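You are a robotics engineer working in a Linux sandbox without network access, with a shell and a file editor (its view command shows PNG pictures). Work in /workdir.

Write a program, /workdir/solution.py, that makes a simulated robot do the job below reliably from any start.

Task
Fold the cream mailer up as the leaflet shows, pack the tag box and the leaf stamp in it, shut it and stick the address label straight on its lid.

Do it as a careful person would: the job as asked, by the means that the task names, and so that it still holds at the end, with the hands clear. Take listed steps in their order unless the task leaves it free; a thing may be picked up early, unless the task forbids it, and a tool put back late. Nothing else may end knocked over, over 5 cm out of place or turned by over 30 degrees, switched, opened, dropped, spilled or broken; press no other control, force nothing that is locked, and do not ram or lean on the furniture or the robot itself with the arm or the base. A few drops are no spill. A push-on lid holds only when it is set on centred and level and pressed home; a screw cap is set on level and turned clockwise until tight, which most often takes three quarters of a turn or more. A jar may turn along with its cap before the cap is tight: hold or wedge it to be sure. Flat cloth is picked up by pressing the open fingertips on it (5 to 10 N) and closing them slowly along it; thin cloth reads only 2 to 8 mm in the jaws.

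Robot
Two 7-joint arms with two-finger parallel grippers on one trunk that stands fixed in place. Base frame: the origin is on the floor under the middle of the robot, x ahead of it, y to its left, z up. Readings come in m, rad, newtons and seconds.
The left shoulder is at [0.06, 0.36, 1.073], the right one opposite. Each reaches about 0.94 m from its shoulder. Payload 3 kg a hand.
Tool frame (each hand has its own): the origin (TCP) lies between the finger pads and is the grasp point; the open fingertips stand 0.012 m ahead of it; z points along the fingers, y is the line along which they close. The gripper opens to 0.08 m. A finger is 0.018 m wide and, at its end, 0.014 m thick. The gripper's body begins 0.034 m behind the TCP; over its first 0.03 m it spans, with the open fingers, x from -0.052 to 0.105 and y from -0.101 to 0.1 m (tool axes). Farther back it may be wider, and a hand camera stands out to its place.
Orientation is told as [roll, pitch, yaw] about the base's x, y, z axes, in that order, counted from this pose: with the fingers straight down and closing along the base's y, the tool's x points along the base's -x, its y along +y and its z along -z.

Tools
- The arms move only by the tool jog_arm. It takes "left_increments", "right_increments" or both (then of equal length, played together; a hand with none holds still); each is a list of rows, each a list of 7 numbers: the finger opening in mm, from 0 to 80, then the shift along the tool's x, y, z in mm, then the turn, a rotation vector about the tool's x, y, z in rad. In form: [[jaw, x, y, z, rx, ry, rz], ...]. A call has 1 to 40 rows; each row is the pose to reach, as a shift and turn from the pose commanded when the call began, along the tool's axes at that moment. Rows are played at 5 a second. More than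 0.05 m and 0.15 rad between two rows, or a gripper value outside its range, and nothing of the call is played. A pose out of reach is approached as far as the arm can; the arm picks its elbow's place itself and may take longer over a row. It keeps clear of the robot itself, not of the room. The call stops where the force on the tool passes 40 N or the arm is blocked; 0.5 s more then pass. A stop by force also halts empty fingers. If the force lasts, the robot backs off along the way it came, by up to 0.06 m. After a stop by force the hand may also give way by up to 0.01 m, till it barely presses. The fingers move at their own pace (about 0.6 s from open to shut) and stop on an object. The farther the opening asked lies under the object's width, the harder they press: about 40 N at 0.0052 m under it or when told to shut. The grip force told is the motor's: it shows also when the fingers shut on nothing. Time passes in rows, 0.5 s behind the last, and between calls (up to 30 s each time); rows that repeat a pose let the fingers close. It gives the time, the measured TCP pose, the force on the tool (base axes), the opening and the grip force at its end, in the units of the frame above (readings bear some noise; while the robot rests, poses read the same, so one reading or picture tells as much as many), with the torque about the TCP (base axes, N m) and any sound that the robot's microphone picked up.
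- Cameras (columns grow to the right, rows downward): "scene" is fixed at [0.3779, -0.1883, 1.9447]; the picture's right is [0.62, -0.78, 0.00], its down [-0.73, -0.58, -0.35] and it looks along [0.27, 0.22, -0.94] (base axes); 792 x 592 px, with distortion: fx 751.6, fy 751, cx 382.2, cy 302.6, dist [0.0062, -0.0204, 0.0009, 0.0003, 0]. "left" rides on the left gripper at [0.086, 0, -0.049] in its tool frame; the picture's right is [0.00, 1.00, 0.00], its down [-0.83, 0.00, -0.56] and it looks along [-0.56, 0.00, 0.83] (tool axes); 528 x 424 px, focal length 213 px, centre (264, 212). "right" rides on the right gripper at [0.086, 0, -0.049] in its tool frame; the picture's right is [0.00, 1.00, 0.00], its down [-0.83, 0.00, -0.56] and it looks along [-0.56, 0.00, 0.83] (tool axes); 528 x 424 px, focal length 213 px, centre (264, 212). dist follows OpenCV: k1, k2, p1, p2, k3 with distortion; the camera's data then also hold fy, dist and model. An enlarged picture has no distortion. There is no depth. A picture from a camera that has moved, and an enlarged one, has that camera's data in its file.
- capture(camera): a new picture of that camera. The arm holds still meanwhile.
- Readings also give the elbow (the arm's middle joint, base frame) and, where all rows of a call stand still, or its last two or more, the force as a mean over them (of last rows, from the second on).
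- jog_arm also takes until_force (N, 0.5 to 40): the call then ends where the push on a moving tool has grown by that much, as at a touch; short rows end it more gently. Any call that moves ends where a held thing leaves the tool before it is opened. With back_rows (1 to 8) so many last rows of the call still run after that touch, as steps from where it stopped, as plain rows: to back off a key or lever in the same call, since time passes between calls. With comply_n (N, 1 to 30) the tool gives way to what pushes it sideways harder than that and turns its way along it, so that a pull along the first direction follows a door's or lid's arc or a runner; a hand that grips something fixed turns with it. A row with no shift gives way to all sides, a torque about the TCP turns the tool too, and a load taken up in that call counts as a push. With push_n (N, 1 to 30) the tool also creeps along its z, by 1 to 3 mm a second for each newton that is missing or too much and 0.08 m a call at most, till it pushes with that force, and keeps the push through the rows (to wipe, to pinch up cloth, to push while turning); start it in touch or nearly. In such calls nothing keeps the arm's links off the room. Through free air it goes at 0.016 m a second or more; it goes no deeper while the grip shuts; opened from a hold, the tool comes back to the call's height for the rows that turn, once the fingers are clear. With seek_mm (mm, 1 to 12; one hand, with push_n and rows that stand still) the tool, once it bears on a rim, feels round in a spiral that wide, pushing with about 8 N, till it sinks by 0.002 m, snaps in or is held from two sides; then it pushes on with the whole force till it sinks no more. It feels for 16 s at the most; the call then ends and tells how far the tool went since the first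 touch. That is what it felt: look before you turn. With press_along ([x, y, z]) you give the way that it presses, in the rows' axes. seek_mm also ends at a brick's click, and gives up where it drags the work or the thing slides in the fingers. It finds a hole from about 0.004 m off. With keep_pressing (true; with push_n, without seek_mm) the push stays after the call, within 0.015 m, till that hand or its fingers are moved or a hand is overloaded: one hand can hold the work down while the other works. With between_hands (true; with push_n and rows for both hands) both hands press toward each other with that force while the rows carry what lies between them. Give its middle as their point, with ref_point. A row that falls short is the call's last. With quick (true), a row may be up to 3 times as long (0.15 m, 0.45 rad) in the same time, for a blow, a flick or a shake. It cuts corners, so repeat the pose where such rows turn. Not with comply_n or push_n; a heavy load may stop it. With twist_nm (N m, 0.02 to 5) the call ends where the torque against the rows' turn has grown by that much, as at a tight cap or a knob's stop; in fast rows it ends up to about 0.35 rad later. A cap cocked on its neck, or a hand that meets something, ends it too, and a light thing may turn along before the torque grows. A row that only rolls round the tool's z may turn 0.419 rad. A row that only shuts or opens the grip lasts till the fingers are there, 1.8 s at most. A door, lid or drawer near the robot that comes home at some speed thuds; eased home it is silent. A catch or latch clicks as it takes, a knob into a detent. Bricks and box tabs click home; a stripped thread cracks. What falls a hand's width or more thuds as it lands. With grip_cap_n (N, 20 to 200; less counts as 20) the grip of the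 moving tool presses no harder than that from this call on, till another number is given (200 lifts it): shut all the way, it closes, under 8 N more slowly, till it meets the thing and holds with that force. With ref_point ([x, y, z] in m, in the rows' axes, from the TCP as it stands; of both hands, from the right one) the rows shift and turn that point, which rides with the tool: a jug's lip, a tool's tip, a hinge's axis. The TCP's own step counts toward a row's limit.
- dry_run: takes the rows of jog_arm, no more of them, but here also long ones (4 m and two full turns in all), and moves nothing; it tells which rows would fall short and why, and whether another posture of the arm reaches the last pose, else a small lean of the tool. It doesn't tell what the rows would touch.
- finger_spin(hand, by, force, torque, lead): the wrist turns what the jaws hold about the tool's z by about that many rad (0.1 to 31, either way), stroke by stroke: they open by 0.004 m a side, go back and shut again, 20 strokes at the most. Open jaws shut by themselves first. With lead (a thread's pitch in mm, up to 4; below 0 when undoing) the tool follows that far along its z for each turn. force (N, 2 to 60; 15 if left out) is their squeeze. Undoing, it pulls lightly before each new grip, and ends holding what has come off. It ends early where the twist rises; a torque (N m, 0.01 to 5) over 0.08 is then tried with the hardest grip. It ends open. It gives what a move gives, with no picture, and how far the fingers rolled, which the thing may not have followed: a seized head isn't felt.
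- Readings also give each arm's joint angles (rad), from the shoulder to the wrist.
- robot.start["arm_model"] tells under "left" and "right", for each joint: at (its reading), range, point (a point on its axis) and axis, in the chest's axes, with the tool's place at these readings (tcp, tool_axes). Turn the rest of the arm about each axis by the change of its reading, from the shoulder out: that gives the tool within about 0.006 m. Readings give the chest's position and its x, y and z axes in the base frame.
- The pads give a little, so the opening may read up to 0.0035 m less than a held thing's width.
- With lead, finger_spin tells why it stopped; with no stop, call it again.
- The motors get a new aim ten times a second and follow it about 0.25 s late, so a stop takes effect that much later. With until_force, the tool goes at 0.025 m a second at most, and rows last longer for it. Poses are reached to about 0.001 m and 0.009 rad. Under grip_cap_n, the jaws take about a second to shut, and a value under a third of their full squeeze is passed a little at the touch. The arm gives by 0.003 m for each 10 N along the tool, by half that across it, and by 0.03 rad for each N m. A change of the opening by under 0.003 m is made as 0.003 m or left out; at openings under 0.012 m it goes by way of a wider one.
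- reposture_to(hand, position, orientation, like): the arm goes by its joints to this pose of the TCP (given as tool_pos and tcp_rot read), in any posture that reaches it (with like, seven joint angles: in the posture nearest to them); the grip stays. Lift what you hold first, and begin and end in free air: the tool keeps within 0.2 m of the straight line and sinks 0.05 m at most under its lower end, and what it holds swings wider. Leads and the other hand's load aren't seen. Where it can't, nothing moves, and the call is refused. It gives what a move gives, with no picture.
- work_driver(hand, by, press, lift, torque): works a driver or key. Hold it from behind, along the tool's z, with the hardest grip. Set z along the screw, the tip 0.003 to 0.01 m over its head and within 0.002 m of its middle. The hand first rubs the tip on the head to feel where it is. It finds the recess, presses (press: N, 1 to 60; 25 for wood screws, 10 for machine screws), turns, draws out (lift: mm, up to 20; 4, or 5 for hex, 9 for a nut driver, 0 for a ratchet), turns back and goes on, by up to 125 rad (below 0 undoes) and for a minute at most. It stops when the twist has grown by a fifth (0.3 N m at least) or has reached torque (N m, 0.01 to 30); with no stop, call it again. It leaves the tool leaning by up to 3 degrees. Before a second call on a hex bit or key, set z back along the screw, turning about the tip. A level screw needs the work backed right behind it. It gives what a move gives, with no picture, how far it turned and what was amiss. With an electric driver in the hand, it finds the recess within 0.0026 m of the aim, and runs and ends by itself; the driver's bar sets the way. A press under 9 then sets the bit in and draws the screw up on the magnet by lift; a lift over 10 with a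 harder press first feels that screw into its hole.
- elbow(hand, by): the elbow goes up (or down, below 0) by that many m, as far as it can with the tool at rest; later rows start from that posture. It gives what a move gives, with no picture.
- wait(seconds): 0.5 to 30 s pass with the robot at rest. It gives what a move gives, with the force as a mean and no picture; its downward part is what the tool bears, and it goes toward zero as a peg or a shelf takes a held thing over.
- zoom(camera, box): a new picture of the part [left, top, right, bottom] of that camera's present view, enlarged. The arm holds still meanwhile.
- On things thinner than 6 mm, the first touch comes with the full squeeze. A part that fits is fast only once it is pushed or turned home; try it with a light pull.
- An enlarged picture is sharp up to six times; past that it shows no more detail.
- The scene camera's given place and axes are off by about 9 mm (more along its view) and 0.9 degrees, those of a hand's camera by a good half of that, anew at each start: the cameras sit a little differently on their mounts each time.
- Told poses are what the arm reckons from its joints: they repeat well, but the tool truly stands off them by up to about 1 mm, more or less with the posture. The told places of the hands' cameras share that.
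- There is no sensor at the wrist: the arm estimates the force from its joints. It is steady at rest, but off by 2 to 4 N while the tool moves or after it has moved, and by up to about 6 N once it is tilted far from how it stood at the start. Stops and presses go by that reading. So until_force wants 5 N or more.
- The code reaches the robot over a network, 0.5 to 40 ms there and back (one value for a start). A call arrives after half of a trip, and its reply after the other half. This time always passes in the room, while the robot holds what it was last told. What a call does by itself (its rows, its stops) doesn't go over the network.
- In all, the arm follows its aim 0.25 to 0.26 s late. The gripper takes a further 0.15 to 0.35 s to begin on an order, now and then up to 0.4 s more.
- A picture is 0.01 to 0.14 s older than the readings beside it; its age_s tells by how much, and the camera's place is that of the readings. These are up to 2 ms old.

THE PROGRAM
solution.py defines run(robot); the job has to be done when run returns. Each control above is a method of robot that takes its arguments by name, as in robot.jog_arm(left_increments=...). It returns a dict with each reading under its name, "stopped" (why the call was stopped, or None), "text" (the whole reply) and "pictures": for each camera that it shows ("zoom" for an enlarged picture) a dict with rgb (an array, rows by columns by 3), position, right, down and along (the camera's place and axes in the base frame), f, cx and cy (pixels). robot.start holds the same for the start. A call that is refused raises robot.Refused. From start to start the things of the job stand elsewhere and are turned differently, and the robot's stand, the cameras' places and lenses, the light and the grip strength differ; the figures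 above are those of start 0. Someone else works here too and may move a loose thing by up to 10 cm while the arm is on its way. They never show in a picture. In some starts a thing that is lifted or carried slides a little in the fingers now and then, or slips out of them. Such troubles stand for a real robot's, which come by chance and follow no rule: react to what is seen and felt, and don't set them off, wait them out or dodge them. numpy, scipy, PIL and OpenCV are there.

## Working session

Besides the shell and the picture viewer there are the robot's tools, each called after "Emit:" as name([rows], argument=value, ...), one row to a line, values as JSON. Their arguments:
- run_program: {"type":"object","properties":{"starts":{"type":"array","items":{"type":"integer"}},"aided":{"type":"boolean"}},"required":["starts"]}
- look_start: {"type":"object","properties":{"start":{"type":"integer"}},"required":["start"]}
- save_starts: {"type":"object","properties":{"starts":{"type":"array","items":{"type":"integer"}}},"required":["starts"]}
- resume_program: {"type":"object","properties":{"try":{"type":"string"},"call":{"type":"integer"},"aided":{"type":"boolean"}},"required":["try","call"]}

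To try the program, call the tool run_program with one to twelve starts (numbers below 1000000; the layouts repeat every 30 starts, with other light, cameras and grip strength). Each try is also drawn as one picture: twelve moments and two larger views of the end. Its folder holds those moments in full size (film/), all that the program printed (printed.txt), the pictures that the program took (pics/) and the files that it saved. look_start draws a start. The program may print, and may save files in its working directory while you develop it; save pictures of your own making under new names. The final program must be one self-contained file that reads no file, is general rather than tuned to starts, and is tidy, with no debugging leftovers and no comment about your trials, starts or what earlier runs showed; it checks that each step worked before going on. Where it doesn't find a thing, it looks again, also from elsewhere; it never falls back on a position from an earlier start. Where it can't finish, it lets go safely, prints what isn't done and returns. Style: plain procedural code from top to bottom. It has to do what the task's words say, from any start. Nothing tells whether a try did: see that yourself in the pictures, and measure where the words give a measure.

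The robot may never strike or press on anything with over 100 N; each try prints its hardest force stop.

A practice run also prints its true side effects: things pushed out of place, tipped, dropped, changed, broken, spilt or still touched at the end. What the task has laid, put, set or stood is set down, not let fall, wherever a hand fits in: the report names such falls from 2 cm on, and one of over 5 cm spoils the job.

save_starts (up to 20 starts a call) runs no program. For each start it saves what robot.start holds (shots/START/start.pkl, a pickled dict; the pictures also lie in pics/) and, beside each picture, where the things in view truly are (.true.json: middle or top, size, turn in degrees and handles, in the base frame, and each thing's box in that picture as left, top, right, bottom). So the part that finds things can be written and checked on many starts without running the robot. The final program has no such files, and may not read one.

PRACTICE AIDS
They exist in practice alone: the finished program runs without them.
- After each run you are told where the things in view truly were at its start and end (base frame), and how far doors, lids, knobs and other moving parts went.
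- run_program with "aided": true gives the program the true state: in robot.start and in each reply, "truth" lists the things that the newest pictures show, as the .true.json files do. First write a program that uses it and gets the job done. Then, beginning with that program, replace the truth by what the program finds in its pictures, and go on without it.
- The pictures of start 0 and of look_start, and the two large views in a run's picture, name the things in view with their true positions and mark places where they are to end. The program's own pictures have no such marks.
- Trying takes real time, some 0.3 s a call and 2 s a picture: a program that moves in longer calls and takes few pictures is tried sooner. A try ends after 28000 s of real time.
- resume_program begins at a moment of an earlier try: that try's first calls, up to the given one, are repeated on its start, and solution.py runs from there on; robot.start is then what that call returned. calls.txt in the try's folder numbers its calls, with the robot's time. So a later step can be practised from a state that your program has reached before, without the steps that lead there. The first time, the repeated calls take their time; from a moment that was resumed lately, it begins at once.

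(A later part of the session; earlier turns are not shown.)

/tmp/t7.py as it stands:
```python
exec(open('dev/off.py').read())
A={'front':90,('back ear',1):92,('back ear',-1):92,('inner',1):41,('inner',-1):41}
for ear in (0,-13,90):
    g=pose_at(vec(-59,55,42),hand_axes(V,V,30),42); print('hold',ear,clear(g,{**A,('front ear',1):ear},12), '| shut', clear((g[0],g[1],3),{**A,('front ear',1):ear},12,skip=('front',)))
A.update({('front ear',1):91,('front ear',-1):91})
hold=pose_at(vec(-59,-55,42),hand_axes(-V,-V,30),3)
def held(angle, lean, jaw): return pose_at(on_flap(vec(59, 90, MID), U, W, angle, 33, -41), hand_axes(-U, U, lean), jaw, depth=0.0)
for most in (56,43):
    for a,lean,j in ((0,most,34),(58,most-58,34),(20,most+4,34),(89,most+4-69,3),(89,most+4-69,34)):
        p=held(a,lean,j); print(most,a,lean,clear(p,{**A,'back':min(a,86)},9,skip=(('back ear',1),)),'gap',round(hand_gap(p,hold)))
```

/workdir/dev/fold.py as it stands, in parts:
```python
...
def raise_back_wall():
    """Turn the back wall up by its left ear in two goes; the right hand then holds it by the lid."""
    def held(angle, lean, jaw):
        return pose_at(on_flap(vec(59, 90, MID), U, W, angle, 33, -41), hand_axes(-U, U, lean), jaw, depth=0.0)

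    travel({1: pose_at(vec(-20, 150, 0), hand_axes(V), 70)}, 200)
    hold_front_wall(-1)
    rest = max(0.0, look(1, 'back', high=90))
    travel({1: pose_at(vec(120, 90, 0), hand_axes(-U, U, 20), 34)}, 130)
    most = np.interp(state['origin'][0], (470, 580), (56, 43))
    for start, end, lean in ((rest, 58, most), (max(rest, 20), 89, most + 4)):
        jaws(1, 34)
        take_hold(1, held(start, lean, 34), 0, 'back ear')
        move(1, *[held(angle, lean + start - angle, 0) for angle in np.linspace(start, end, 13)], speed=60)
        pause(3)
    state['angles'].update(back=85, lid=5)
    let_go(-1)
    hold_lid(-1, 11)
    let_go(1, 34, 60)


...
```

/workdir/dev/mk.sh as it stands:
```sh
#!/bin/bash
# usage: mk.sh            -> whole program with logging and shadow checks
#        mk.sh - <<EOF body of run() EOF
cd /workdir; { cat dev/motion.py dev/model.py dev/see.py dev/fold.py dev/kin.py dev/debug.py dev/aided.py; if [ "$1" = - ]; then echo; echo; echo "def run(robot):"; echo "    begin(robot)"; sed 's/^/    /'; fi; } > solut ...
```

```bash
cd /workdir && cat dev/model.py dev/see.py
```

```text
# ---------------------------------------------------------------- the mailer's panels
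# Each panel: its parent, a point of its crease, the way it points when flat, and its outline (u, v).

def mirrored(half):
    return half + [(u, -v) for u, v in reversed(half)]


def mailer_panels():
    panels = {
        'base': (None, None, None, mirrored([(-59, 93), (59, 93)])),
        'front': ('base', (-59, 0), -U, mirrored([(-108, 0), (-110, 7.5), (-118.3, 11), (-118.3, 90), (-59, 90)])),
        'back': ('base', (59, 0), U, mirrored([(59, 90), (118, 90)])),
        'lid': ('back', (118, 0), U, mirrored([(118, 82.6), (233, 82.6)])),
        'tuck': ('lid', (233, 0), U, mirrored([(233, 77.6), (268, 77.6), (280.7, 72.3), (286, 59.6)])),
    }
    ear = [(62.5, 90), (116.5, 90), (114.5, 120.5), (100.5, 145.5), (66, 145.5), (62.8, 142)]
    wing = [(120.5, 82.6), (226.5, 82.6), (219, 111), (208.5, 132.4), (170, 132.4), (147.7, 119.8), (133, 107), (124.5, 94)]
    for s in HAND:
        panels['front ear', s] = 'front', (0, s * 90), s * V, [(-u, s * v) for u, v in ear]
        panels['back ear', s] = 'back', (0, s * 90), s * V, [(u, s * v) for u, v in ear]
        panels['wing', s] = 'lid', (0, s * 82.6), s * V, [(u, s * v) for u, v in wing]
        panels['outer', s] = 'base', (0, s * 93), s * V, [(-60.6, s * 93), (-60.6, s * 152), (60.6, s * 152), (60.6, s * 93)]
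        panels['top', s] = ('outer', s), (0, s * 152), s * V, [(-56, s * 152), (-56, s * 159), (56, s * 159), (56, s * 152)]
        panels['inner', s] = ('top', s), (0, s * 159), s * V, [(-56.2, s * 159), (-53.5, s * 217), (53.5, s * 217), (56.2, s * 159)]
    return panels


def rectangle(length, width, centre=(0, 0)):
    return np.array([(-1, -1), (1, -1), (1, 1), (-1, 1)]) * vec(length, width) / 2 + centre


def along_outline(corners, spacing, hole=False):
    """Points spread along an outline and its direction at each, running with the material on the left."""
    corners = np.array([(u, v, 0.0) for u, v in corners])
    if (np.cross(corners, np.roll(corners, -1, 0))[:, 2].sum() < 0) != hole:
        corners = corners[::-1]
    points, tangents = [], []
    for a, b in zip(corners, np.roll(corners, -1, 0)):
        count = int(np.linalg.norm(b - a) / spacing + 0.3)
        points += [a + (b - a) * (k + 0.5) / count for k in range(count)]
        tangents += [unit(b - a)] * count if count else []
    return np.array(points), np.array(tangents)


def blank_map():
    """The flat blank at half a millimetre a cell, each cell holding its panel's number, or -1."""
    cells = np.full((1200, 1200), -1, np.int32)
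    for number, panel in enumerate(PANELS.values()):
        cv2.fillPoly(cells, [np.round(32 * (np.array(panel[3])[:, ::-1] + 300)).astype(np.int32)], number, shift=4)
    return cells


def panel_at(flat_points):
    cell = np.clip(np.round(2 * (flat_points[:, :2] + 300)), 0, 1199).astype(int)
    return BLANK[cell[:, 0], cell[:, 1]]


def blank_edges():
    """Points on all outlines and slots: place, direction, panel, and the flap whose crease it is (or -1)."""
    outlines = [along_outline(panel[3], 5) for panel in PANELS.values()]
    owners = list(range(len(PANELS))) + [0] * 4
    outlines += [along_outline(rectangle(25, 4.5, centre), 5, hole=True) for centre in rectangle(63, 174.5)]
    points, tangents = (np.vstack(part) for part in zip(*outlines))
    owner = np.repeat(owners, [len(part) for part, _ in outlines])
    beyond = panel_at(points + 0.8 * np.cross(tangents, W))
    return points, tangents, owner, np.where((beyond < 0) | (beyond == owner), -1, np.maximum(owner, beyond))


def panel_poses(origin, frame, angles):
    """For each panel, the turn and the shift that take points of the flat blank into the room."""
    poses = {None: (frame, origin)}
    for name, (parent, crease, out, _) in PANELS.items():
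        spin, shift = poses[parent]
        if angles.get(name):
            pivot, fold = vec(*crease, MID), turn(np.cross(out, W), angles[name])
            spin, shift = spin @ fold, shift + spin @ (pivot - fold @ pivot)
        poses[name] = spin, shift
    return (np.array(part) for part in zip(*(poses[name] for name in PANELS)))


def mailer_edges(eye, origin, frame, angles):
    """The edges of the faces turned to a camera: points, directions, and 1 where the face is the brighter side."""
    points, tangents, owner, crease = EDGES
    spins, shifts = panel_poses(origin, frame, angles)
    eyes = np.einsum('pij,pi->pj', spins, eye - shifts)[owner]
    side, outward = np.sign(eyes[:, 2] - MID)[:, None], np.cross(tangents, W)
    bend = np.array([angles.get(name, 0.0) for name in PANELS] + [0.0])[crease][:, None]
    flat = points + MID * (1 + side) * W - MID * side * sin(bend) * outward
    cut_shows, upward = ((eyes - points) * outward).sum(1) > 0, side[:, 0] * spins[owner, 2, 2]
    brighter = (crease < 0) & (upward > np.where(cut_shows, 0.4, 0.9))
    return np.einsum('nij,nj->ni', spins[owner], flat) + shifts[owner], np.einsum('nij,nj->ni', spins[owner], side * tangents), 1.0 * brighter


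def edges_in_sight(eye, points, origin, frame, angles):
    """Which of the mailer's edges show: no other panel hides them, and they are no flat crease."""
    _, _, owner, crease = EDGES
    shows = np.array([angles.get(name, 0.0) for name in PANELS] + [90.0])[crease] > 55
    for number, (spin, shift) in enumerate(zip(*panel_poses(origin, frame, angles))):
        near, far = (points - shift) @ spin - MID * W, (eye - shift) @ spin - MID * W
        part = near[:, 2] / (near[:, 2] - far[2] + 1e-9)
        shows &= (owner == number) | (part <= 0) | (part > 1) | (panel_at(near + part[:, None] * (far - near)) != number)
    return shows


PANELS = mailer_panels()
BLANK = blank_map()
EDGES = blank_edges()


# ---------------------------------------------------------------- finding edges in pictures
# Edges are (points, directions, signs); the sign is 1 where the left side is the brighter, -1 the darker, else 0.

def as_view(s, picture):
    axes = np.column_stack([picture[name] for name in ('right', 'down', 'along')])
    colour = np.log(picture['rgb'].astype(np.float32) + 12)
    shades = np.dstack([colour.mean(2), 1.5 * (colour[..., 2] - colour[..., 0])])
    slopes = {}
    for blur in (0.8, 1.6, 3.0):
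        smooth = cv2.GaussianBlur(shades, (0, 0), blur)
        slopes[blur] = 2.5 * (blur + 0.3) * np.dstack(np.gradient(smooth, axis=(1, 0)))
    view = dict(hand=s, told=(1000 * np.array(picture['position']), axes), f=picture['f'], centre=vec(picture['cx'], picture['cy']), colour=colour, slopes=slopes)
    return mounted(view, state['mount'][s])


def take_view(s):
    return as_view(s, state['robot'].capture(camera=HAND[s])['pictures'][HAND[s]])


def mounted(view, mount):
    """The view with its camera shifted (mm) and turned (degrees) from the told place, in its own axes."""
    position, axes = view['told']
    return dict(view, eye=position + axes @ mount[:3], axes=axes @ Rotation.from_rotvec(np.radians(mount[3:])).as_matrix())


def project(view, points):
    seen = (points - view['eye']) @ view['axes']
    return view['centre'] + view['f'] * seen[..., :2] / np.maximum(seen[..., 2:], 1.0)


def in_picture(view, pixels):
    """Pixels inside the picture and above the rows that the hand's own fingers fill."""
    return (pixels.min(-1) > 3) & (pixels[..., 0] < view['colour'].shape[1] - 4) & (pixels[..., 1] < view['centre'][1] + 0.25 * view['f'])


def sample(image, pixels):
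    pixels = pixels.astype(np.float32)
    return cv2.remap(image, pixels[..., 0], pixels[..., 1], cv2.INTER_LINEAR)


def edge_pixels(view, points, tangents):
    """Where edges show in a picture, and their outward normals there."""
    pixels = project(view, points)
    step = project(view, points + tangents) - pixels
    return pixels, step[..., ::-1] * vec(-1, 1) / (np.linalg.norm(step, axis=-1, keepdims=True) + 1e-9)


def contrast(view, pixels, normals, signs, blur):
    """How strongly the picture changes across an edge, less what it changes along it."""
    slopes = sample(view['slopes'][blur], pixels)
    across = -slopes[..., :2] * normals[..., :1] - slopes[..., 2:] * normals[..., 1:]
    along = slopes[..., :2] * normals[..., 1:] - slopes[..., 2:] * normals[..., :1]
    strength = np.where(signs == 0, np.hypot(across[..., 0], across[..., 1]), signs * (across[..., 0] + 0.7 * across[..., 1]))
    return np.maximum(strength - np.hypot(along[..., 0], along[..., 1]), 0.0)


def support(view, points, tangents, signs, blur):
    """For each edge point, about 0.6 on a clear edge, -0.3 on a plain surface and 0 out of sight."""
    pixels, normals = edge_pixels(view, points, tangents)
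    strength = contrast(view, pixels, normals, signs, blur)
    return in_picture(view, pixels) * (strength / (strength + 0.12) - 0.3)


def best_place(sights, pivot, reach, step, swing, blur):
    """Try shifts over the table and turns about a pivot; return those with which the edges fit their views best."""
    offsets = [np.arange(-r, r + step / 2, step) for r in np.broadcast_to(reach, 2)]
    shifts = np.stack(np.meshgrid(*offsets, [0.0]), -1).reshape(-1, 1, 3)
    best = -np.inf, None, None
    for angle in np.linspace(-swing, swing, 2 * int(swing / (0.6 * step)) + 1):
        spin = turn(W, angle)
        scores = sum(support(view, (points - pivot) @ spin.T + pivot + shifts, tangents @ spin.T, signs, blur).sum(1) for view, (points, tangents, signs) in sights)
        if scores.max() > best[0]:
            best = scores.max(), shifts[scores.argmax(), 0], angle
    return best[1:]


def refine(sights_for, spread, reaches=(4.0, 3.0, 2.0, 2.0, 1.5)):
    """Find the values with which the model's edges lie on the pictures' edges; also return the share that do.

    sights_for(values) gives (view, edges) pairs, and `spread` tells how far from zero each value is expected.
    """
    spread, values = np.asarray(spread, float), np.zeros(len(spread))
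    for reach in reaches:
        nudged = [sights_for(values + 0.02 * row) for row in np.diag(spread)]
        offsets, slopes, gaps, weights = np.arange(-reach, reach + 0.1, 0.25), [], [], []
        for k, (view, (points, tangents, signs)) in enumerate(sights_for(values)):
            pixels, normals = edge_pixels(view, points, tangents)
            seen = in_picture(view, pixels)
            strength = contrast(view, pixels + offsets[:, None, None] * normals, normals, signs, 0.8)
            peak = (strength * np.exp(-(offsets[:, None] / (2 * reach)) ** 2)).argmax(0)
            clear = (peak > 0) & (peak < len(offsets) - 1) & (strength.max(0) > 0.06)
            slopes.append(np.array([((project(other[k][0], other[k][1][0]) - pixels) * normals).sum(1) / 0.02 for other in nudged]).T[seen])
            gaps.append(offsets[peak][seen])
            weights.append((clear * strength.max(0) / (strength.max(0) + 0.12))[seen])
        slopes, gaps, weights = np.vstack(slopes), np.hstack(gaps), np.hstack(weights)
        change = np.zeros(len(spread))
        for _ in range(6):
            trust = 0.3 * weights / (1 + ((gaps - slopes @ change) / (0.35 * reach)) ** 2)
            change = np.linalg.solve(slopes.T * trust @ slopes + np.eye(len(spread)), slopes.T @ (trust * gaps) - values / spread)
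        values = values + change * spread
    return values, ((weights > 0) & (np.abs(gaps) < 1.3)).sum() / max(len(gaps), 20)


# ---------------------------------------------------------------- finding the mailer

def mailer_sight(view, origin, frame, angles, shows=None):
    edges = mailer_edges(view['eye'], origin, frame, angles)
    if shows is None:
        shows = edges_in_sight(view['eye'], edges[0], origin, frame, angles)
    return view, [part[shows] for part in edges]


def shown_edges(view):
    pose = state['origin'], state['frame'], state['angles']
    return edges_in_sight(view['eye'], mailer_edges(view['eye'], *pose)[0], *pose)


def shift_mailer(shift, angle):
    state.update(origin=state['origin'] + shift, frame=turn(W, angle) @ state['frame'])


def search_mailer(views, reach, step, swing, blur, without=()):
    """Search the table around the present estimate, leaving out the flaps whose angle is in doubt."""
    known = ~np.isin(EDGES[2], [number for number, name in enumerate(PANELS) if name in without or PANELS[name][0] in without])
    known &= np.arange(len(known)) % max(1, round(step / 1.5)) == 0
    sights = [mailer_sight(view, state['origin'], state['frame'], state['angles'], shown_edges(view) & known) for view in views]
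    shift_mailer(*best_place(sights, state['origin'], reach, step, swing, blur))


def search_angle(view, name, low, high):
    def score(angle):
        points, tangents, signs = mailer_sight(view, state['origin'], state['frame'], {**state['angles'], name: angle})[1]
        return support(view, points[None], tangents, signs, 0.8).sum()

    state['angles'][name] = float(max(range(low, high + 1), key=score))


def refine_mailer(views, calibrate=False, **options):
    """Fit the mailer's place and bent creases to one hand's views, with `calibrate` its camera's mount too; return how well it fits."""
    s = views[0]['hand']
    bent = [name for name, angle in state['angles'].items() if abs(angle) > 3]
    shows = [shown_edges(mounted(view, state['mount'][s])) for view in views]

    def unpacked(values):
        angles = state['angles'] | {name: state['angles'][name] + change for name, change in zip(bent, values[3:])}
        mount = state['mount'][s] + (values[-6:] if calibrate else 0.0)
        return mount, state['origin'] + vec(*values[:2], 0), turn(W, values[2]) @ state['frame'], angles

    def sights(values):
        mount, *pose = unpacked(values)
        return [mailer_sight(mounted(view, mount), *pose, shown) for view, shown in zip(views, shows)]

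    values, share = refine(sights, [4, 4, 2] + [2] * len(bent) + [6, 6, 9, 0.6, 0.6, 0.6] * calibrate, **options)
    state['mount'][s], state['origin'], state['frame'], state['angles'] = unpacked(values)
    return share


def estimate():
    return dict(origin=state['origin'], frame=state['frame'], angles=dict(state['angles']), mount=dict(state['mount']))


def fit_mailer(view, searches, names=(), low=0, high=115):
    """Fit the mailer and the named flaps after each of several searches, keep the best fit and return how good it is."""
    before, fits = estimate(), []
    for search in searches:
        state.update(before)
        state.update(estimate())
        search_mailer([view], *search, without=names)
        for name in names:
            search_angle(view, name, low, high)
        search_mailer([view], 7.5, 1.5, 4, 1.6)
        share = max(refine_mailer([view], calibrate=not state['calibrated']) for _ in range(2))
        fits.append((share, estimate()))
        if share > 0.85:
            break
    share, best = max(fits, key=lambda fit: fit[0] - 0.08 * (np.linalg.norm(fit[1]['origin'] - before['origin']) > 15))
    state.update(best)
    return share


def look(s, *names, **limits):
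    """Update the mailer's place from a hand's picture, and the angles of the named flaps; return the first of these."""
    state['view'], before = take_view(s), estimate()
    share = fit_mailer(state['view'], [(15, 1.5, 6, 1.6), (3, 1.5, 1, 1.6), (110, 6, 30, 3.0)], names, **limits)
    moved = np.linalg.norm(state['origin'] - before['origin'])
    if share < 0.62:
        state.update(before)
    if share < 0.62 or moved > 25:
        raise Trouble('the mailer is not where it was')
    return state['angles'][names[0]] if names else None


def find_mailer(view, reach=120, swing=45):
    """Search widely for the mailer in a picture from high up; while it lies flat, the camera's mount is fitted too."""
    before = estimate()
    if fit_mailer(view, [(reach, 6, swing, 3.0), (15, 1.5, 6, 1.6)]) > 0.7:
        return True
    state.update(before)
    return False


# ---------------------------------------------------------------- finding the other things
# Each thing: the size of its pale top, its width and height, and a test of its colour (logs of red, green, blue).
THINGS = {
    'tag box': ((83.5, 41.5), 48, 17, lambda r, g, b: (g - b > 0.45) & (g - r > 0.1) | (g - b > 0.85) & (r - g < 0.35)),
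    'leaf stamp': ((45, 45), 45, 18, lambda r, g, b: r - g > 0.7),
    'label': ((66, 84), 66, 75, lambda r, g, b: (np.abs(r - b) < 0.2) & (g > np.median(g) + 0.35)),
}
BOARD_SIZE, BOARD_TOP = (320, 200), TABLE + 9


def fit_rectangle(view, size, centre, turned, sign, reach, swing, plane=np.eye(3)):
    """Find a rectangle near a guess; return its centre, its turn within its plane and how well it fits."""
    corners, tangents = along_outline(rectangle(*size), max(size) / 30)

    def sights(values):
        spin = plane @ turn(W, turned + values[3])
        return [(view, (centre + values[:3] + corners @ spin.T, tangents @ spin.T, np.full(len(corners), sign)))]

    step, blur = (2.5, 1.6) if reach < 60 else (5, 3.0)
    shift, angle = best_place(sights(np.zeros(4)), centre, reach, step, swing, blur)
    centre, turned = centre + shift, turned + angle
    values, share = refine(sights, [5, 5, 4, 3])
    return centre + values[:3], turned + values[3], share


def colour_patch(view, name, middle, extent):
    """The middle of the largest patch of a thing's colour within a level rectangle, or None."""
    cells = np.stack(np.meshgrid(*(np.arange(-e, e, 1.5) for e in extent), [0.0]), -1)[:, :, 0] + middle
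    pixels = project(view, cells)
    mask = THINGS[name][3](*np.moveaxis(sample(view['colour'], pixels), -1, 0)) & in_picture(view, pixels)
    _, patches = cv2.connectedComponents(cv2.dilate(mask.astype(np.uint8), np.ones((7, 7), np.uint8)))
    sizes = np.bincount(patches[mask], minlength=1)
    if sizes.max() < 50:
        return None
    found = cells[mask & (patches == sizes.argmax())]
    return (found.min(0) + found.max(0)) / 2


def view_down_on(point, height):
    """A picture from the right hand's camera, held over a point, or short of it where the arm is stretched."""
    ahead, lean = (np.interp(point[0], (620, 760), span) for span in ((76, 20), (10, -5)))
    goal = point + vec(ahead, 0, height - 60), hand_axes(-U, U, lean), 80.0
    travel({-1: goal}, 255)
    move(-1, goal)
    return take_view(-1)


def find_thing(name):
    """Look for a thing on the board, then beside it; return the middle of its top, its heading and the picture."""
    size, _, height, _ = THINGS[name]
    board = vec(*state['board'][:2], BOARD_TOP + height)
    for offset in ((-50, 0, 0), (50, 0, 0), (-50, 150, 0), (0, -100, 0)):
        spot = board + offset
        extent = (150, 90) if name == 'label' and not offset[1] else (200, 180)
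        guess = colour_patch(view_down_on(spot, 300 - height), name, spot, extent)
        if guess is None:
            continue
        view = view_down_on(guess, 200 - height)
        top, turned, share = fit_rectangle(view, size, guess, 0.0, 1, 42, 45 if size[0] == size[1] else 90)
        if share > 0.8:
            level = BOARD_TOP if top[2] - height > BOARD_TOP - 6 else TABLE
            return vec(*top[:2], level + height), turned, view
    raise Trouble(f'the {name} is not to be seen')


def find_table_edge(views):
    """The x of the table's near edge, between the robot and the blank."""
    points = np.array([(state['origin'][0] - 190, y, TABLE) for y in range(-300, 600, 8)])
    edges = points, np.tile(-V, (len(points), 1)), np.ones(len(points))
    shift, _ = best_place([(view, edges) for view in views], points.mean(0), (110, 0), 2, 2, 1.6)
    return points[0, 0] + shift[0]
```

```bash
cd /workdir && cat dev/aided.py dev/debug.py dev/off.py dev/lg.sh dev/stub.py
```

```text
# ---------------------------------------------------------------- shadow checks of the vision (development only)
import pickle, sys
TRUE_NAME = {'front': 'front wall', 'back': 'back wall', 'lid': 'lid', 'tuck': 'tuck flap'}
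for _s in HAND:
    for _k, _n in (('front ear', 'front ear'), ('back ear', 'back ear'), ('outer', 'outer wall'), ('top', 'wall top'), ('inner', 'inner wall'), ('wing', 'lid wing')):
        TRUE_NAME[_k, _s] = HAND[_s] + ' ' + _n
def true_angles():
    return {k: state['true']['cream mailer ' + n]['now'] for k, n in TRUE_NAME.items() if 'cream mailer ' + n in state['true']}
def take_view(s):
    r = state['robot'].capture(camera=HAND[s]); state['true'] = state.get('true', {})
    if state['aided']:
        snap(None); read_truth(r.get('truth', []))
    f = sys._getframe(1); kind = f.f_code.co_name; names = f.f_locals.get('names', ())
    if kind == 'view_down_on': names = (f.f_back.f_locals['name'],)
    belief = {k: (dict(state[k]) if isinstance(state[k], dict) else state[k]) for k in ('origin', 'frame', 'angles', 'mount')}
    o, fr = state.get('true pose', (state['origin'], state['frame']))
    with open('looks.pkl', 'ab') as out:
        pickle.dump(dict(s=s, kind=kind, names=names, picture=r['pictures'][HAND[s]], hands={k: measured(k) for k in HAND}, belief=belief, origin=o, frame=fr, angles=true_angles(), true=dict(state['true']), limits=f.f_locals.get('limits'), t=state['reading']['time_s']), out)
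    state['count'] = state.get('count', -1) + 1
    return as_view(s, r['pictures'][HAND[s]])
def pose_error():
    o, fr = state['true pose']; d = fr.T @ (state['origin'] - o); R = fr.T @ state['frame']
    return vec(d[0], d[1], np.degrees(np.arctan2(R[1, 0], R[0, 0])))
_refine = refine
def refine(*a, **k):
    r = _refine(*a, **k); state['share'] = r[1]; return r
_fit = fit_mailer
def fit_mailer(*a, **k):
    state['share'] = _fit(*a, **k); return state['share']
_look = look
def look(s, *names, **k):
    before = state['origin']
    try: _look(s, *names, **k); bad = None
    except Trouble as e: bad = e
    text = f"look#{state['count']} {HAND[s][0]} share {state['share']:.2f} " + ' '.join(f"{n}={state['angles'][n]:.0f}" for n in names)
    if state['aided']:
        t = true_angles(); e = pose_error(); moved = np.linalg.norm(state['true pose'][0] - before) > 16
        wrong = [n for n in names if n in t and abs(t[n] - state['angles'][n]) > 7]
        text += f" err{e} " + ' '.join(f"true {t[n]:.0f}" for n in names if n in t) + (' MOVED' if moved else '')
        if not moved and (bad or wrong or np.abs(e).max() > 4.5):
            text += ' VISION FAIL'; bad = None; state['origin'], state['frame'] = state['true pose']
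            state['angles'].update({n: t[n] for n in t if n in names or abs(state['angles'][n]) > 3})
    log(text)
    if bad: raise bad
    return state['angles'][names[0]] if names else None
_find_mailer = find_mailer
def find_mailer(*a):
    ok = _find_mailer(*a); log(f"find#{state['count']}", ok, f"share {state['share']:.2f}", state['origin'][:2], f'{heading():.1f}', pose_error() if state['aided'] else '', state.get('place')); return ok
_calibrate = calibrate_cameras
def calibrate_cameras():
    try: _calibrate()
    finally: log('mounts', state['mount'], f"share {state['share']:.2f}", pose_error() if state['aided'] else '')
_find_thing = find_thing
def find_thing(name):
    top, turned, view = _find_thing(name); x = state['true'].get({'label': 'address label'}.get(name, name))
    log(f"thing#{state['count']}", name, top, f"{turned:.1f} share {state['share']:.2f}", *((top - 1000 * vec(*x['centre']), x['yaw']) if x else ())); return top, turned, view
_pause = pause
def pause(seconds):
    n = len(state['heard']); _pause(seconds)
    if state['heard'][n:]: log('  ', state['heard'][n:])
    if seconds >= 2 and state['aided']: snap('hold')
_begin = begin
def begin(robot):
    if 'arm_model' not in robot.start: robot.start = dict(robot.wait(seconds=0.5), arm_model=ARM_MODEL, **{'chest position': [0, 0, 1.073], 'chest axes': np.eye(3), 'truth': []})
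    _begin(robot)
    state['arms'] = robot.start['arm_model']; state['chest'] = 1000 * np.array(robot.start['chest position']), np.array(robot.start['chest axes']).T
    r = robot.capture(camera='scene'); state['scene'] = r['pictures']['scene']; state['aided'] = 'truth' in r; state['true'] = {}
    read_truth(r.get('truth', []))
def resume(mounts, place, packing, board):
    for s in HAND:
        if state['reading'][HAND[s] + '_grasp_force'] > 15: state['aim'][s] = (*state['aim'][s][:2], 0.0)
    for c in ('left', 'right'): read_truth(state['robot'].capture(camera=c)['truth'])
    snap('resume'); state['origin'], state['frame'] = state['true pose']; state['angles'].update(true_angles())
    state.update({'mount': dict(zip(HAND, np.array(mounts, float))), 'calibrated': True, 'place': vec(*place, TABLE), 'packing place': vec(*packing, TABLE), 'board': vec(*board, BOARD_TOP)})


# ---------------------------------------------------------------- development only
import builtins
np.set_printoptions(precision=1, suppress=True, linewidth=200)
def log(*a):
    with open('log.txt', 'a') as f: builtins.print(*a, file=f)
HAND_BOXES = [((-14, 14), (-101, 101), (-50, -34)), ((-24, 24), (-101, 101), (-70, -50)), ((-31, 31), (-101, 101), (-100, -70)), ((-52, -30), (-16, 16), (-85, -45)), ((76, 107), (-15, 15), (-76, -44)), ((20, 80), (-8, 8), (-80, -60)), ((-45, 45), (-45, 45), (-200, -100)), ((-9, 9), (-25, 25), (-34, 12))]
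_g = np.linspace(0, 1, 7); _G = np.array(np.meshgrid(_g, _g, _g)).reshape(3, -1).T
HAND_PTS = np.vstack([np.array(b)[:, 0] + _G * np.diff(np.array(b))[:, 0] for b in HAND_BOXES])
def hand_gap(a, b):
    best = 1e9
    for p, q in ((a, b), (b, a)):
        X = (HAND_PTS @ p[1].T + p[0] - q[0]) @ q[1]
        for bx in HAND_BOXES:
            bx = np.array(bx, float); d = np.maximum(bx[:, 0] - X, X - bx[:, 1])
            best = min(best, np.where((d > 0).any(1), np.linalg.norm(np.maximum(d, 0), axis=1), d.max(1)).min())
    return best
def arm_text():
    pts = {}; out = ''
    for s in HAND:
        q = state['reading'][HAND[s] + '_joint angles']; p, A = arm_points(s, q)
        along = unit(p[4] - p[0]); outward = s * unit(np.cross(W, along)); el = p[3] - p[0]
        out += f" sw{np.degrees(np.arctan2(el @ outward, el @ (s * np.cross(along, outward)))):.0f}/{q[4]:.1f},{q[5]:.1f},{q[6]:.1f}"
        k = np.linspace(0, 1, 15)[:, None]; pts[s] = np.vstack([a + k * (b - a) for a, b in ((p[2], p[3]), (p[3], p[4]), (p[4], p[6] - 107 * A[:, 2]), (p[6] - 107 * A[:, 2], p[6]))])
    d = np.linalg.norm(pts[1][:, None] - pts[-1][None], axis=2); i, j = np.unravel_index(d.argmin(), d.shape)
    return out + f" arms{d.min():.0f}({i / 15:.1f},{j / 15:.1f})"
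def trace(batch):
    r = state['reading']; state['calls'] = state.get('calls', 0) + 1
    n = len(next(iter(batch.values())))
    gap = min(hand_gap(*[batch[s][k] if s in batch else state['aim'][s] for s in HAND]) for k in range(n - 1, -1, -3))
    out = f"  t{r['time_s']:.0f}"
    for s in batch:
        m = measured(s); e = state['frame'].T @ (m[0] - batch[s][-1][0]); ea = np.degrees(Rotation.from_matrix(m[1].T @ batch[s][-1][1]).magnitude())
        out += f" {HAND[s][0].upper()}{np.round(local(m[0])).astype(int)}" + (f" e{e}" if np.abs(e).max() > 1.2 else '') + (f" ea{ea:.1f}" if ea > 1.2 else '') + (f" F{np.round(state['frame'].T @ force(s)).astype(int)}" if np.linalg.norm(force(s)) > 4 else '') + (f" j{m[2]:.1f}" if m[2] > .3 else '')
    for s in HAND:
        if s not in batch and np.linalg.norm(force(s)) > 5: out += f" ({HAND[s][0]}F{np.round(state['frame'].T @ force(s)).astype(int)})"
    if state.get('arm_log') or 'meet' in r['text'] or 'blocked' in r['text']: out += arm_text()
    with open('arms.txt', 'a') as f: builtins.print(f"t{r['time_s']:.0f}", arm_text(), file=f)
    extra = [l for l in r['text'].split('\n') if not l.startswith(('time_s', 'left_', 'right_', 'chest', 'left joints', 'right joints', 'stops so far'))]
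    log(out + (f" GAP{gap:.0f}" if gap < 15 else ''), *[x.replace(' (the readings are from after the stop); the commanded pose is now the measured one', '').replace('the force on the tool passed its limit at', 'force') for x in extra])
SHORT = {'front wall': 'F', 'back wall': 'B', 'lid': 'lid', 'tuck flap': 'tuck', 'front ear': 'fe', 'back ear': 'be', 'outer wall': 'o', 'wall top': 't', 'inner wall': 'i', 'lid wing': 'wg'}
def read_truth(truth, adopt=False):
    t = {x['name']: x for x in truth}; state.setdefault('true', {}).update(t)
    ang = {}
    for n, x in t.items():
        if 'now' in x and n.startswith('cream mailer '):
            n = n[13:]; p = ''
            if n.startswith(('left ', 'right ')): p = n[0].upper(); n = n.split(' ', 1)[1]
            ang[p + SHORT.get(n, n)] = x['now']
    state.setdefault('true_angles', {}).update(ang)
    head = ''
    if 'cream mailer' in t:
        m = t['cream mailer']; a = m['yaw'] + 90
        for k1, k2, off in (('cream mailer left outer wall', 'cream mailer right outer wall', -90),):
            if k1 in t and k2 in t:
                d = np.array(t[k1]['pivot']) - t[k2]['pivot']; a = np.degrees(np.arctan2(d[1], d[0])) + off
        o = vec(m['centre'][0] * 1000, m['centre'][1] * 1000, 740)
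        if 'origin' in state: head = f"d{local(o)[:2]} dyaw {a - np.degrees(np.arctan2(state['frame'][1, 0], state['frame'][0, 0])):.1f} z{m['centre'][2] * 1000 - 741:.0f} tilt {m['tilt']}"
        state['true pose'] = o, turn(W, a)
        if adopt: state['origin'] = o; state['frame'] = turn(W, a)
    return head + ' ' + ' '.join(f"{k}={v:.0f}" for k, v in sorted(ang.items()) if abs(v) > 1.5)
def snap(tag, c=(20, 0, 50), size=230, adopt=False):
    if 'scene' not in state: state['scene'] = state['robot'].capture(camera='scene')['pictures']['scene']
    pic = state['scene']
    o, fr = state.get('true pose', (state['origin'], state['frame'])); d = (o + fr @ vec(*c)) / 1000 - pic['position']; z = d @ pic['along']
    x, y = pic['cx'] + pic['f'] * (d @ pic['right']) / z, pic['cy'] + pic['f'] * (d @ pic['down']) / z
    k = size / 1000 * pic['f'] / z
    r = state['robot'].zoom(camera='scene', box=[int(max(0, x - k)), int(max(0, y - k * .75)), int(min(791, x + k)), int(min(591, y + k * .75))])
    text = read_truth(r.get('truth', []), adopt)
    if tag: log('#', tag, text)
def label_snap(tag):
    snap(tag, local(measured(-1)[0]) + vec(20, 30, 0), 110); eye(-1, ''); x = state['true']['address label']; log('   label', local(1000 * vec(*x['centre'])), {k: v for k, v in x.items() if k not in ('name', 'centre', 'box')})
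def eye(s, tag):
    r = state['robot'].capture(camera=HAND[s]); log('#', tag, read_truth(r.get('truth', []), False))
ARM_MODEL = {'left': {'at': [0.4496, -0.03543, 0.09582, 2.1759, 0.00332, 1.00007, 0.54419], 'range': [[-2.86234, 2.86234], [-1.72788, 1.72788], [-2.86234, 2.86234], [0.10472, 3.03687], [-2.86234, 2.86234], [-0.57596, 3.12414], [-3.64774, 2.07694]], 'point': [[0.06, 0.36, 0.0], [0.06, 0.36, 0.0], [0.0499, 0.3649, 0.3158], [0.1204, 0.3221, 0.3187], [0.4351, 0.1317, 0.181], [0.4351, 0.1317, 0.181], [0.5105, 0.0862, 0.0741]], 'axis': [[0.0, 0.0, -1.0], [0.4346, 0.9006, 0.0], [0.0319, -0.0154, -0.9994], [0.5187, 0.8549, 0.0034], [-0.7208, 0.4352, 0.5395], [0.5172, 0.8559, 0.0005], [-0.001, 0.0, 1.0]], 'slides': [False, False, False, False, False, False, False], 'tcp': [0.5106, 0.0862, -0.0259], 'tool_axes': [[-1.0, -0.0006, -0.001], [-0.0006, 1.0, 0.0], [0.001, 0.0, -1.0]]}, 'right': {'at': [0.07365, -0.07871, 0.08378, 2.21081, 0.00698, 1.00863, 0.15237], 'range': [[-2.86234, 2.86234], [-1.72788, 1.72788], [-2.86234, 2.86234], [0.10472, 3.03687], [-2.86234, 2.86234], [-0.57596, 3.12414], [-3.64774, 2.07694]], 'point': [[0.06, -0.36, 0.0], [0.06, -0.36, 0.0], [0.0352, -0.3618, 0.315], [0.1165, -0.3489, 0.3215], [0.481, -0.292, 0.1868], [0.481, -0.292, 0.1868], [0.568, -0.2786, 0.0798]], 'axis': [[0.0, 0.0, 1.0], [-0.0736, 0.9973, 0.0], [-0.0784, -0.0058, 0.9969], [-0.1566, 0.9876, -0.0066], [0.8365, 0.1291, -0.5326], [-0.1529, 0.9882, -0.0006], [0.0006, -0.0005, -1.0]], 'slides': [False, False, False, False, False, False, False], 'tcp': [0.5681, -0.2787, -0.0202], 'tool_axes': [[-1.0, -0.0012, -0.0006], [-0.0012, 1.0, -0.0005], [0.0006, -0.0005, -1.0]]}}
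def dry(name, seq):
    cur = dict(state['aim']); rows = {s: [] for s in HAND}; gap = 1e9
    for step in seq:
        cur.update(step)
        for s in HAND: rows[s].append(as_row(s, cur[s]))
        gap = min(gap, hand_gap(cur[1], cur[-1]))
    try: t = state['robot'].dry_run(left_increments=rows[1], right_increments=rows[-1])['text']
    except Exception as e: t = str(e)
    log('DRY', name, f'gap{gap:.0f}', t[:330].replace('\n', ' | '))
# offline geometry helpers: exec(open('dev/off.py').read())
import cv2
for f in ('motion','model','model_dev','see','fold','kin','debug'): exec(open(f'/workdir/dev/{f}.py').read())
state['origin']=vec(0,0,0); state['frame']=np.eye(3)
def hand_parts(jaw):
    j=jaw/2; B={'body':HAND_BOXES[:3],'box':HAND_BOXES[3:4],'cam':HAND_BOXES[4:6],'wrist':HAND_BOXES[6:7]}
    for k,n in ((1,'+'),(-1,'-')):
        yy=lambda a,b:tuple(sorted((k*(j+a),k*(j+b))))
        B['tip'+n]=[((-9,9),yy(0,14),(-6.5,8)),((-7.5,7.5),yy(0,14),(8,11)),((-5,5),yy(0,14),(11,12))]
        B['fing'+n]=[((-10,10),yy(3,17),(-12,-6.5)),((-10,10),yy(5,21),(-18,-12)),((-10.5,10.5),yy(5,26),(-34,-18))]
    return B
def panel_points(name,angles):
    P=np.array(PANELS[name][3],float); lo,hi=P.min(0),P.max(0)
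    g=np.array(np.meshgrid(np.arange(lo[0],hi[0],4),np.arange(lo[1],hi[1],4))).reshape(2,-1).T
    g=[p for p in g if cv2.pointPolygonTest(P.astype(np.float32),tuple(map(float,p)),False)>0]
    e=np.vstack([a+(b-a)*np.linspace(0,1,int(np.linalg.norm(b-a)/1.5)+2)[:,None] for a,b in zip(P,np.roll(P,-1,0))])
    return np.column_stack([np.vstack([np.array(g).reshape(-1,2),e]),np.full(len(g)+len(e),MID)])
_PP={n:panel_points(n,{}) for n in PANELS}
def box_d(X,bx):
    bx=np.array(bx,float); d=np.maximum(bx[:,0]-X,X-bx[:,1]); return np.where((d>0).any(1),np.linalg.norm(np.maximum(d,0),axis=1),d.max(1)).min()
def clear(pose,angles,lim=8,skip=()):
    out=[]
    parts=hand_parts(pose[2])
    for n in PANELS:
        if n in skip: continue
        X=(folded(n,_PP[n],angles)-pose[0])@pose[1]
        for k,bs in parts.items():
            d=min(box_d(X,b) for b in bs)-MID
            if d<lim: out.append(f"{k}~{n if isinstance(n,str) else n[0]+'LR'[n[1]<0]}:{d:.0f}")
    for k,bs in parts.items():
        z=min(((np.array(b)[:,0]+_G*np.diff(np.array(b))[:,0])@pose[1].T+pose[0])[:,2].min() for b in bs)
        if z<lim and not k.startswith('tip'): out.append(f'{k}~table:{z:.0f}')
    return ' '.join(out)
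def draw(scenes,path='/workdir/v/a.png',scale=1.0,size=(400,330)):
    # scenes: list of (angles, [poses]); three views each
    views=[(-V,W,vec(0,0,110)),(U,W,vec(30,0,110)),(-V,U,vec(30,0,0))]
    img=np.full((size[1]*len(scenes),size[0]*3,3),255,np.uint8)
    for r,(angles,poses) in enumerate(scenes):
        for c,(a,b,o) in enumerate(views):
            t=np.full((size[1],size[0],3),255,np.uint8)
            px=lambda P:np.round(np.column_stack([(P-o)@a*scale+size[0]/2,size[1]/2-(P-o)@b*scale])).astype(np.int32)
            for n in PANELS: cv2.polylines(t,[px(outline(n,angles))],True,(0,110,160),1,cv2.LINE_AA)
            for pose,col in zip(poses,((200,0,0),(0,0,200))):
                for bs in hand_parts(pose[2]).values():
                    for bx in bs:
                        C=np.array(np.meshgrid(*bx)).reshape(3,-1).T@pose[1].T+pose[0]
                        cv2.polylines(t,[cv2.convexHull(px(C))],True,col,1,cv2.LINE_AA)
            t[-1]=t[:,-1]=0; img[r*size[1]:(r+1)*size[1],c*size[0]:(c+1)*size[0]]=t
    cv2.imwrite(path,img)
def lean2(cam, s, side, back): return turn(V, back) @ hand_axes(cam, s*V, side)
#!/bin/bash
# the telling lines of a run's log (default: newest run)
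cd /workdir; d=${1:-$(ls -d runs/*|tail -1)}; echo "$d $(date +%T)"
grep -E "^[a-z#=!]|stopped|reach|GAP(-|[0-4]( |$))|floor|heard" $d/log.txt | sed -E 's/ (Lbe|Lfe|Rbe|Rfe)=(89|9[0-3])//g; s/ [LR][iot]=(8[5-9]|9[0-4])//g; s/; the commanded pose.*//; s/ hand out of reach, approached as far as the arm can/ SHORT/; s/ tilt 0//; s/ z0//; s/  +/ /g' | cut -c1-190; cat $d/printed.txt

import sys, os
for f in ('motion','model','see','fold'): exec(open(f'/workdir/dev/{f}.py').read())
log=print
def trace(b): pass
class R:
    class Refused(Exception): pass
    def __init__(self):
        self.p={1:(vec(535,257,1010),DOWNWARD,80.),-1:(vec(370,-640,1020),DOWNWARD,80.)}; self.t=0; self.start=self.read()
    def read(self):
        r=dict(text='heard: click',stopped=None,time_s=self.t)
        for s,h in HAND.items():
            p,A,j=self.p[s]; r.update({h+'_tool_pos':p/1000,h+'_tcp_rot':Rotation.from_matrix(A@DOWNWARD).as_euler('xyz'),h+'_gripper_width':(9.2 if 7<j<8 else max(j,state.get('w',2.5)))/1000,h+'_ft_force':[0,0,0],h+'_joint angles':[0]*7,h+'_grasp_force':0,h+'_elbow':[.1,s*.36,1.4]})
        return r
    def jog_arm(self,**k):
        n=0
        for s,h in HAND.items():
            rows=k.get(h+'_increments')
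            if rows:
                a=np.array(rows); n=len(a); assert n<=40 and (a[:,0]>=0).all() and (a[:,0]<=80).all(),a[:,0]
                assert np.linalg.norm(np.diff(np.vstack([np.zeros(3),a[:,1:4]]),axis=0),axis=1).max()<50
                p,A,j=self.p[s]; self.p[s]=p+A@a[-1,1:4],A@Rotation.from_rotvec(a[-1,4:]).as_matrix(),a[-1,0]
        self.t+=.5+.2*n; return self.read()
    def wait(self,seconds): self.t+=seconds; return self.read()
    def elbow(self,**k): return self.read()
    def reposture_to(self,**k): return self.read()
sys.path.insert(0,'/workdir/dev'); from looks import looks
PIC=looks('053_start2')[39]['picture']
def take_view(s): return as_view(s,PIC)
seen={}
def look(s,*names,low=0,high=115):
    names=names[:1]
    state['view']=take_view(s)
    for n in names:
        k=seen[n]=seen.get(n,0)+1; seq={'back ear':[0,43,92],'inner':[0,42],'front':[0,21,87],'front ear':[0,90],'back':[0],'tuck':[0,70],'wing':[0,93],'lid':[0,91,91]}[n if isinstance(n,str) else n[0]]
        state['angles'][n]=seq[min(k,len(seq))-1]
    return state['angles'][names[0]] if names else None
def find_mailer(*a):
    if 'place' in state: state['n']=state.get('n',0)+1; state.update(origin=state['place']+(state['n']<2)*vec(30,20,0),frame=np.eye(3))
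    return True
def refine_mailer(*a,**k): return 1
def fit_rectangle(view,size,centre,turned,*a): return centre,turned,1.
def colour_patch(view,name,middle,extent): state['w']={'tag box':48,'leaf stamp':45}.get(name,2.5) if extent[0]>100 else 2.5; return middle
def find_table_edge(v): return 400
r=R(); _a=attempt
def attempt(*a): _a(*a); print('   t',round(r.t))
run(r); regain(); print('ok')
```

```bash
cd /workdir && sed -i 's/most = np.interp(state\[.origin.\]\[0\], (470, 580), (56, 43))/most = np.interp(state['"'"'origin'"'"'][0], (470, 580), (50, 43))/; s/(max(rest, 20), 89, most + 4))/(max(rest, 20), 89, most + 3))/' dev/fold.py && grep -n "most" dev/fold.py && sed -i 's/for most in (56,43)/for most in (50,47,43)/; s/most+4/most+3/g' /tmp/t7.py && python3 /tmp/t7.py && python3 dev/stub.py | tail -12
```

```text
340:    most = np.interp(state['origin'][0], (470, 580), (50, 43))
341:    for start, end, lean in ((rest, 58, most), (max(rest, 20), 89, most + 3)):
640:    """Do a step; after a mishap, start it afresh, twice at the most."""
hold 0 cam~front earL:9 | shut cam~front earL:9 fing+~front earL:12 fing-~front earL:12
hold -13 cam~front earL:9 | shut cam~front earL:9 fing+~front earL:12 fing-~front earL:12
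hold 90 fing+~front earL:11 | shut fing+~front earL:10 fing-~front earL:12
50 0 50  gap 88
50 58 -8  gap 52
50 20 53 box~lid:3 box~wingL:3 gap 76
50 89 -16 cam~front:6 box~lid:8 cam~front earL:6 fing-~front earL:9 box~wingL:8 gap 28
50 89 -16 cam~front:6 box~lid:8 cam~front earL:6 box~wingL:8 gap 28
47 0 47  gap 86
47 58 -11  gap 48
47 20 50 box~lid:6 box~wingL:6 gap 75
47 89 -19 cam~front:7 cam~front earL:7 fing+~front earL:9 fing-~front earL:8 gap 27
47 89 -19 cam~front:7 cam~front earL:7 gap 27
43 0 43  gap 84
43 58 -15 cam~front:7 gap 43
43 20 46  gap 73
43 89 -23 cam~front:5 cam~front earL:6 fing+~front earL:9 fing-~front earL:8 gap 27
43 89 -23 cam~front:5 cam~front earL:6 gap 27
   t 577
== fold the right wing
   t 618
== shut the lid
   t 646
== stick the label on
hanging [  0. -14. 115.] 0.0 1.0
   t 708
== check the box
laid [  0. -21.  62.] 0.0 1.0
   t 714
ok
```

```bash
cd /workdir && dev/mk.sh && wc -l solution.py
```

```text
1493 solution.py
```

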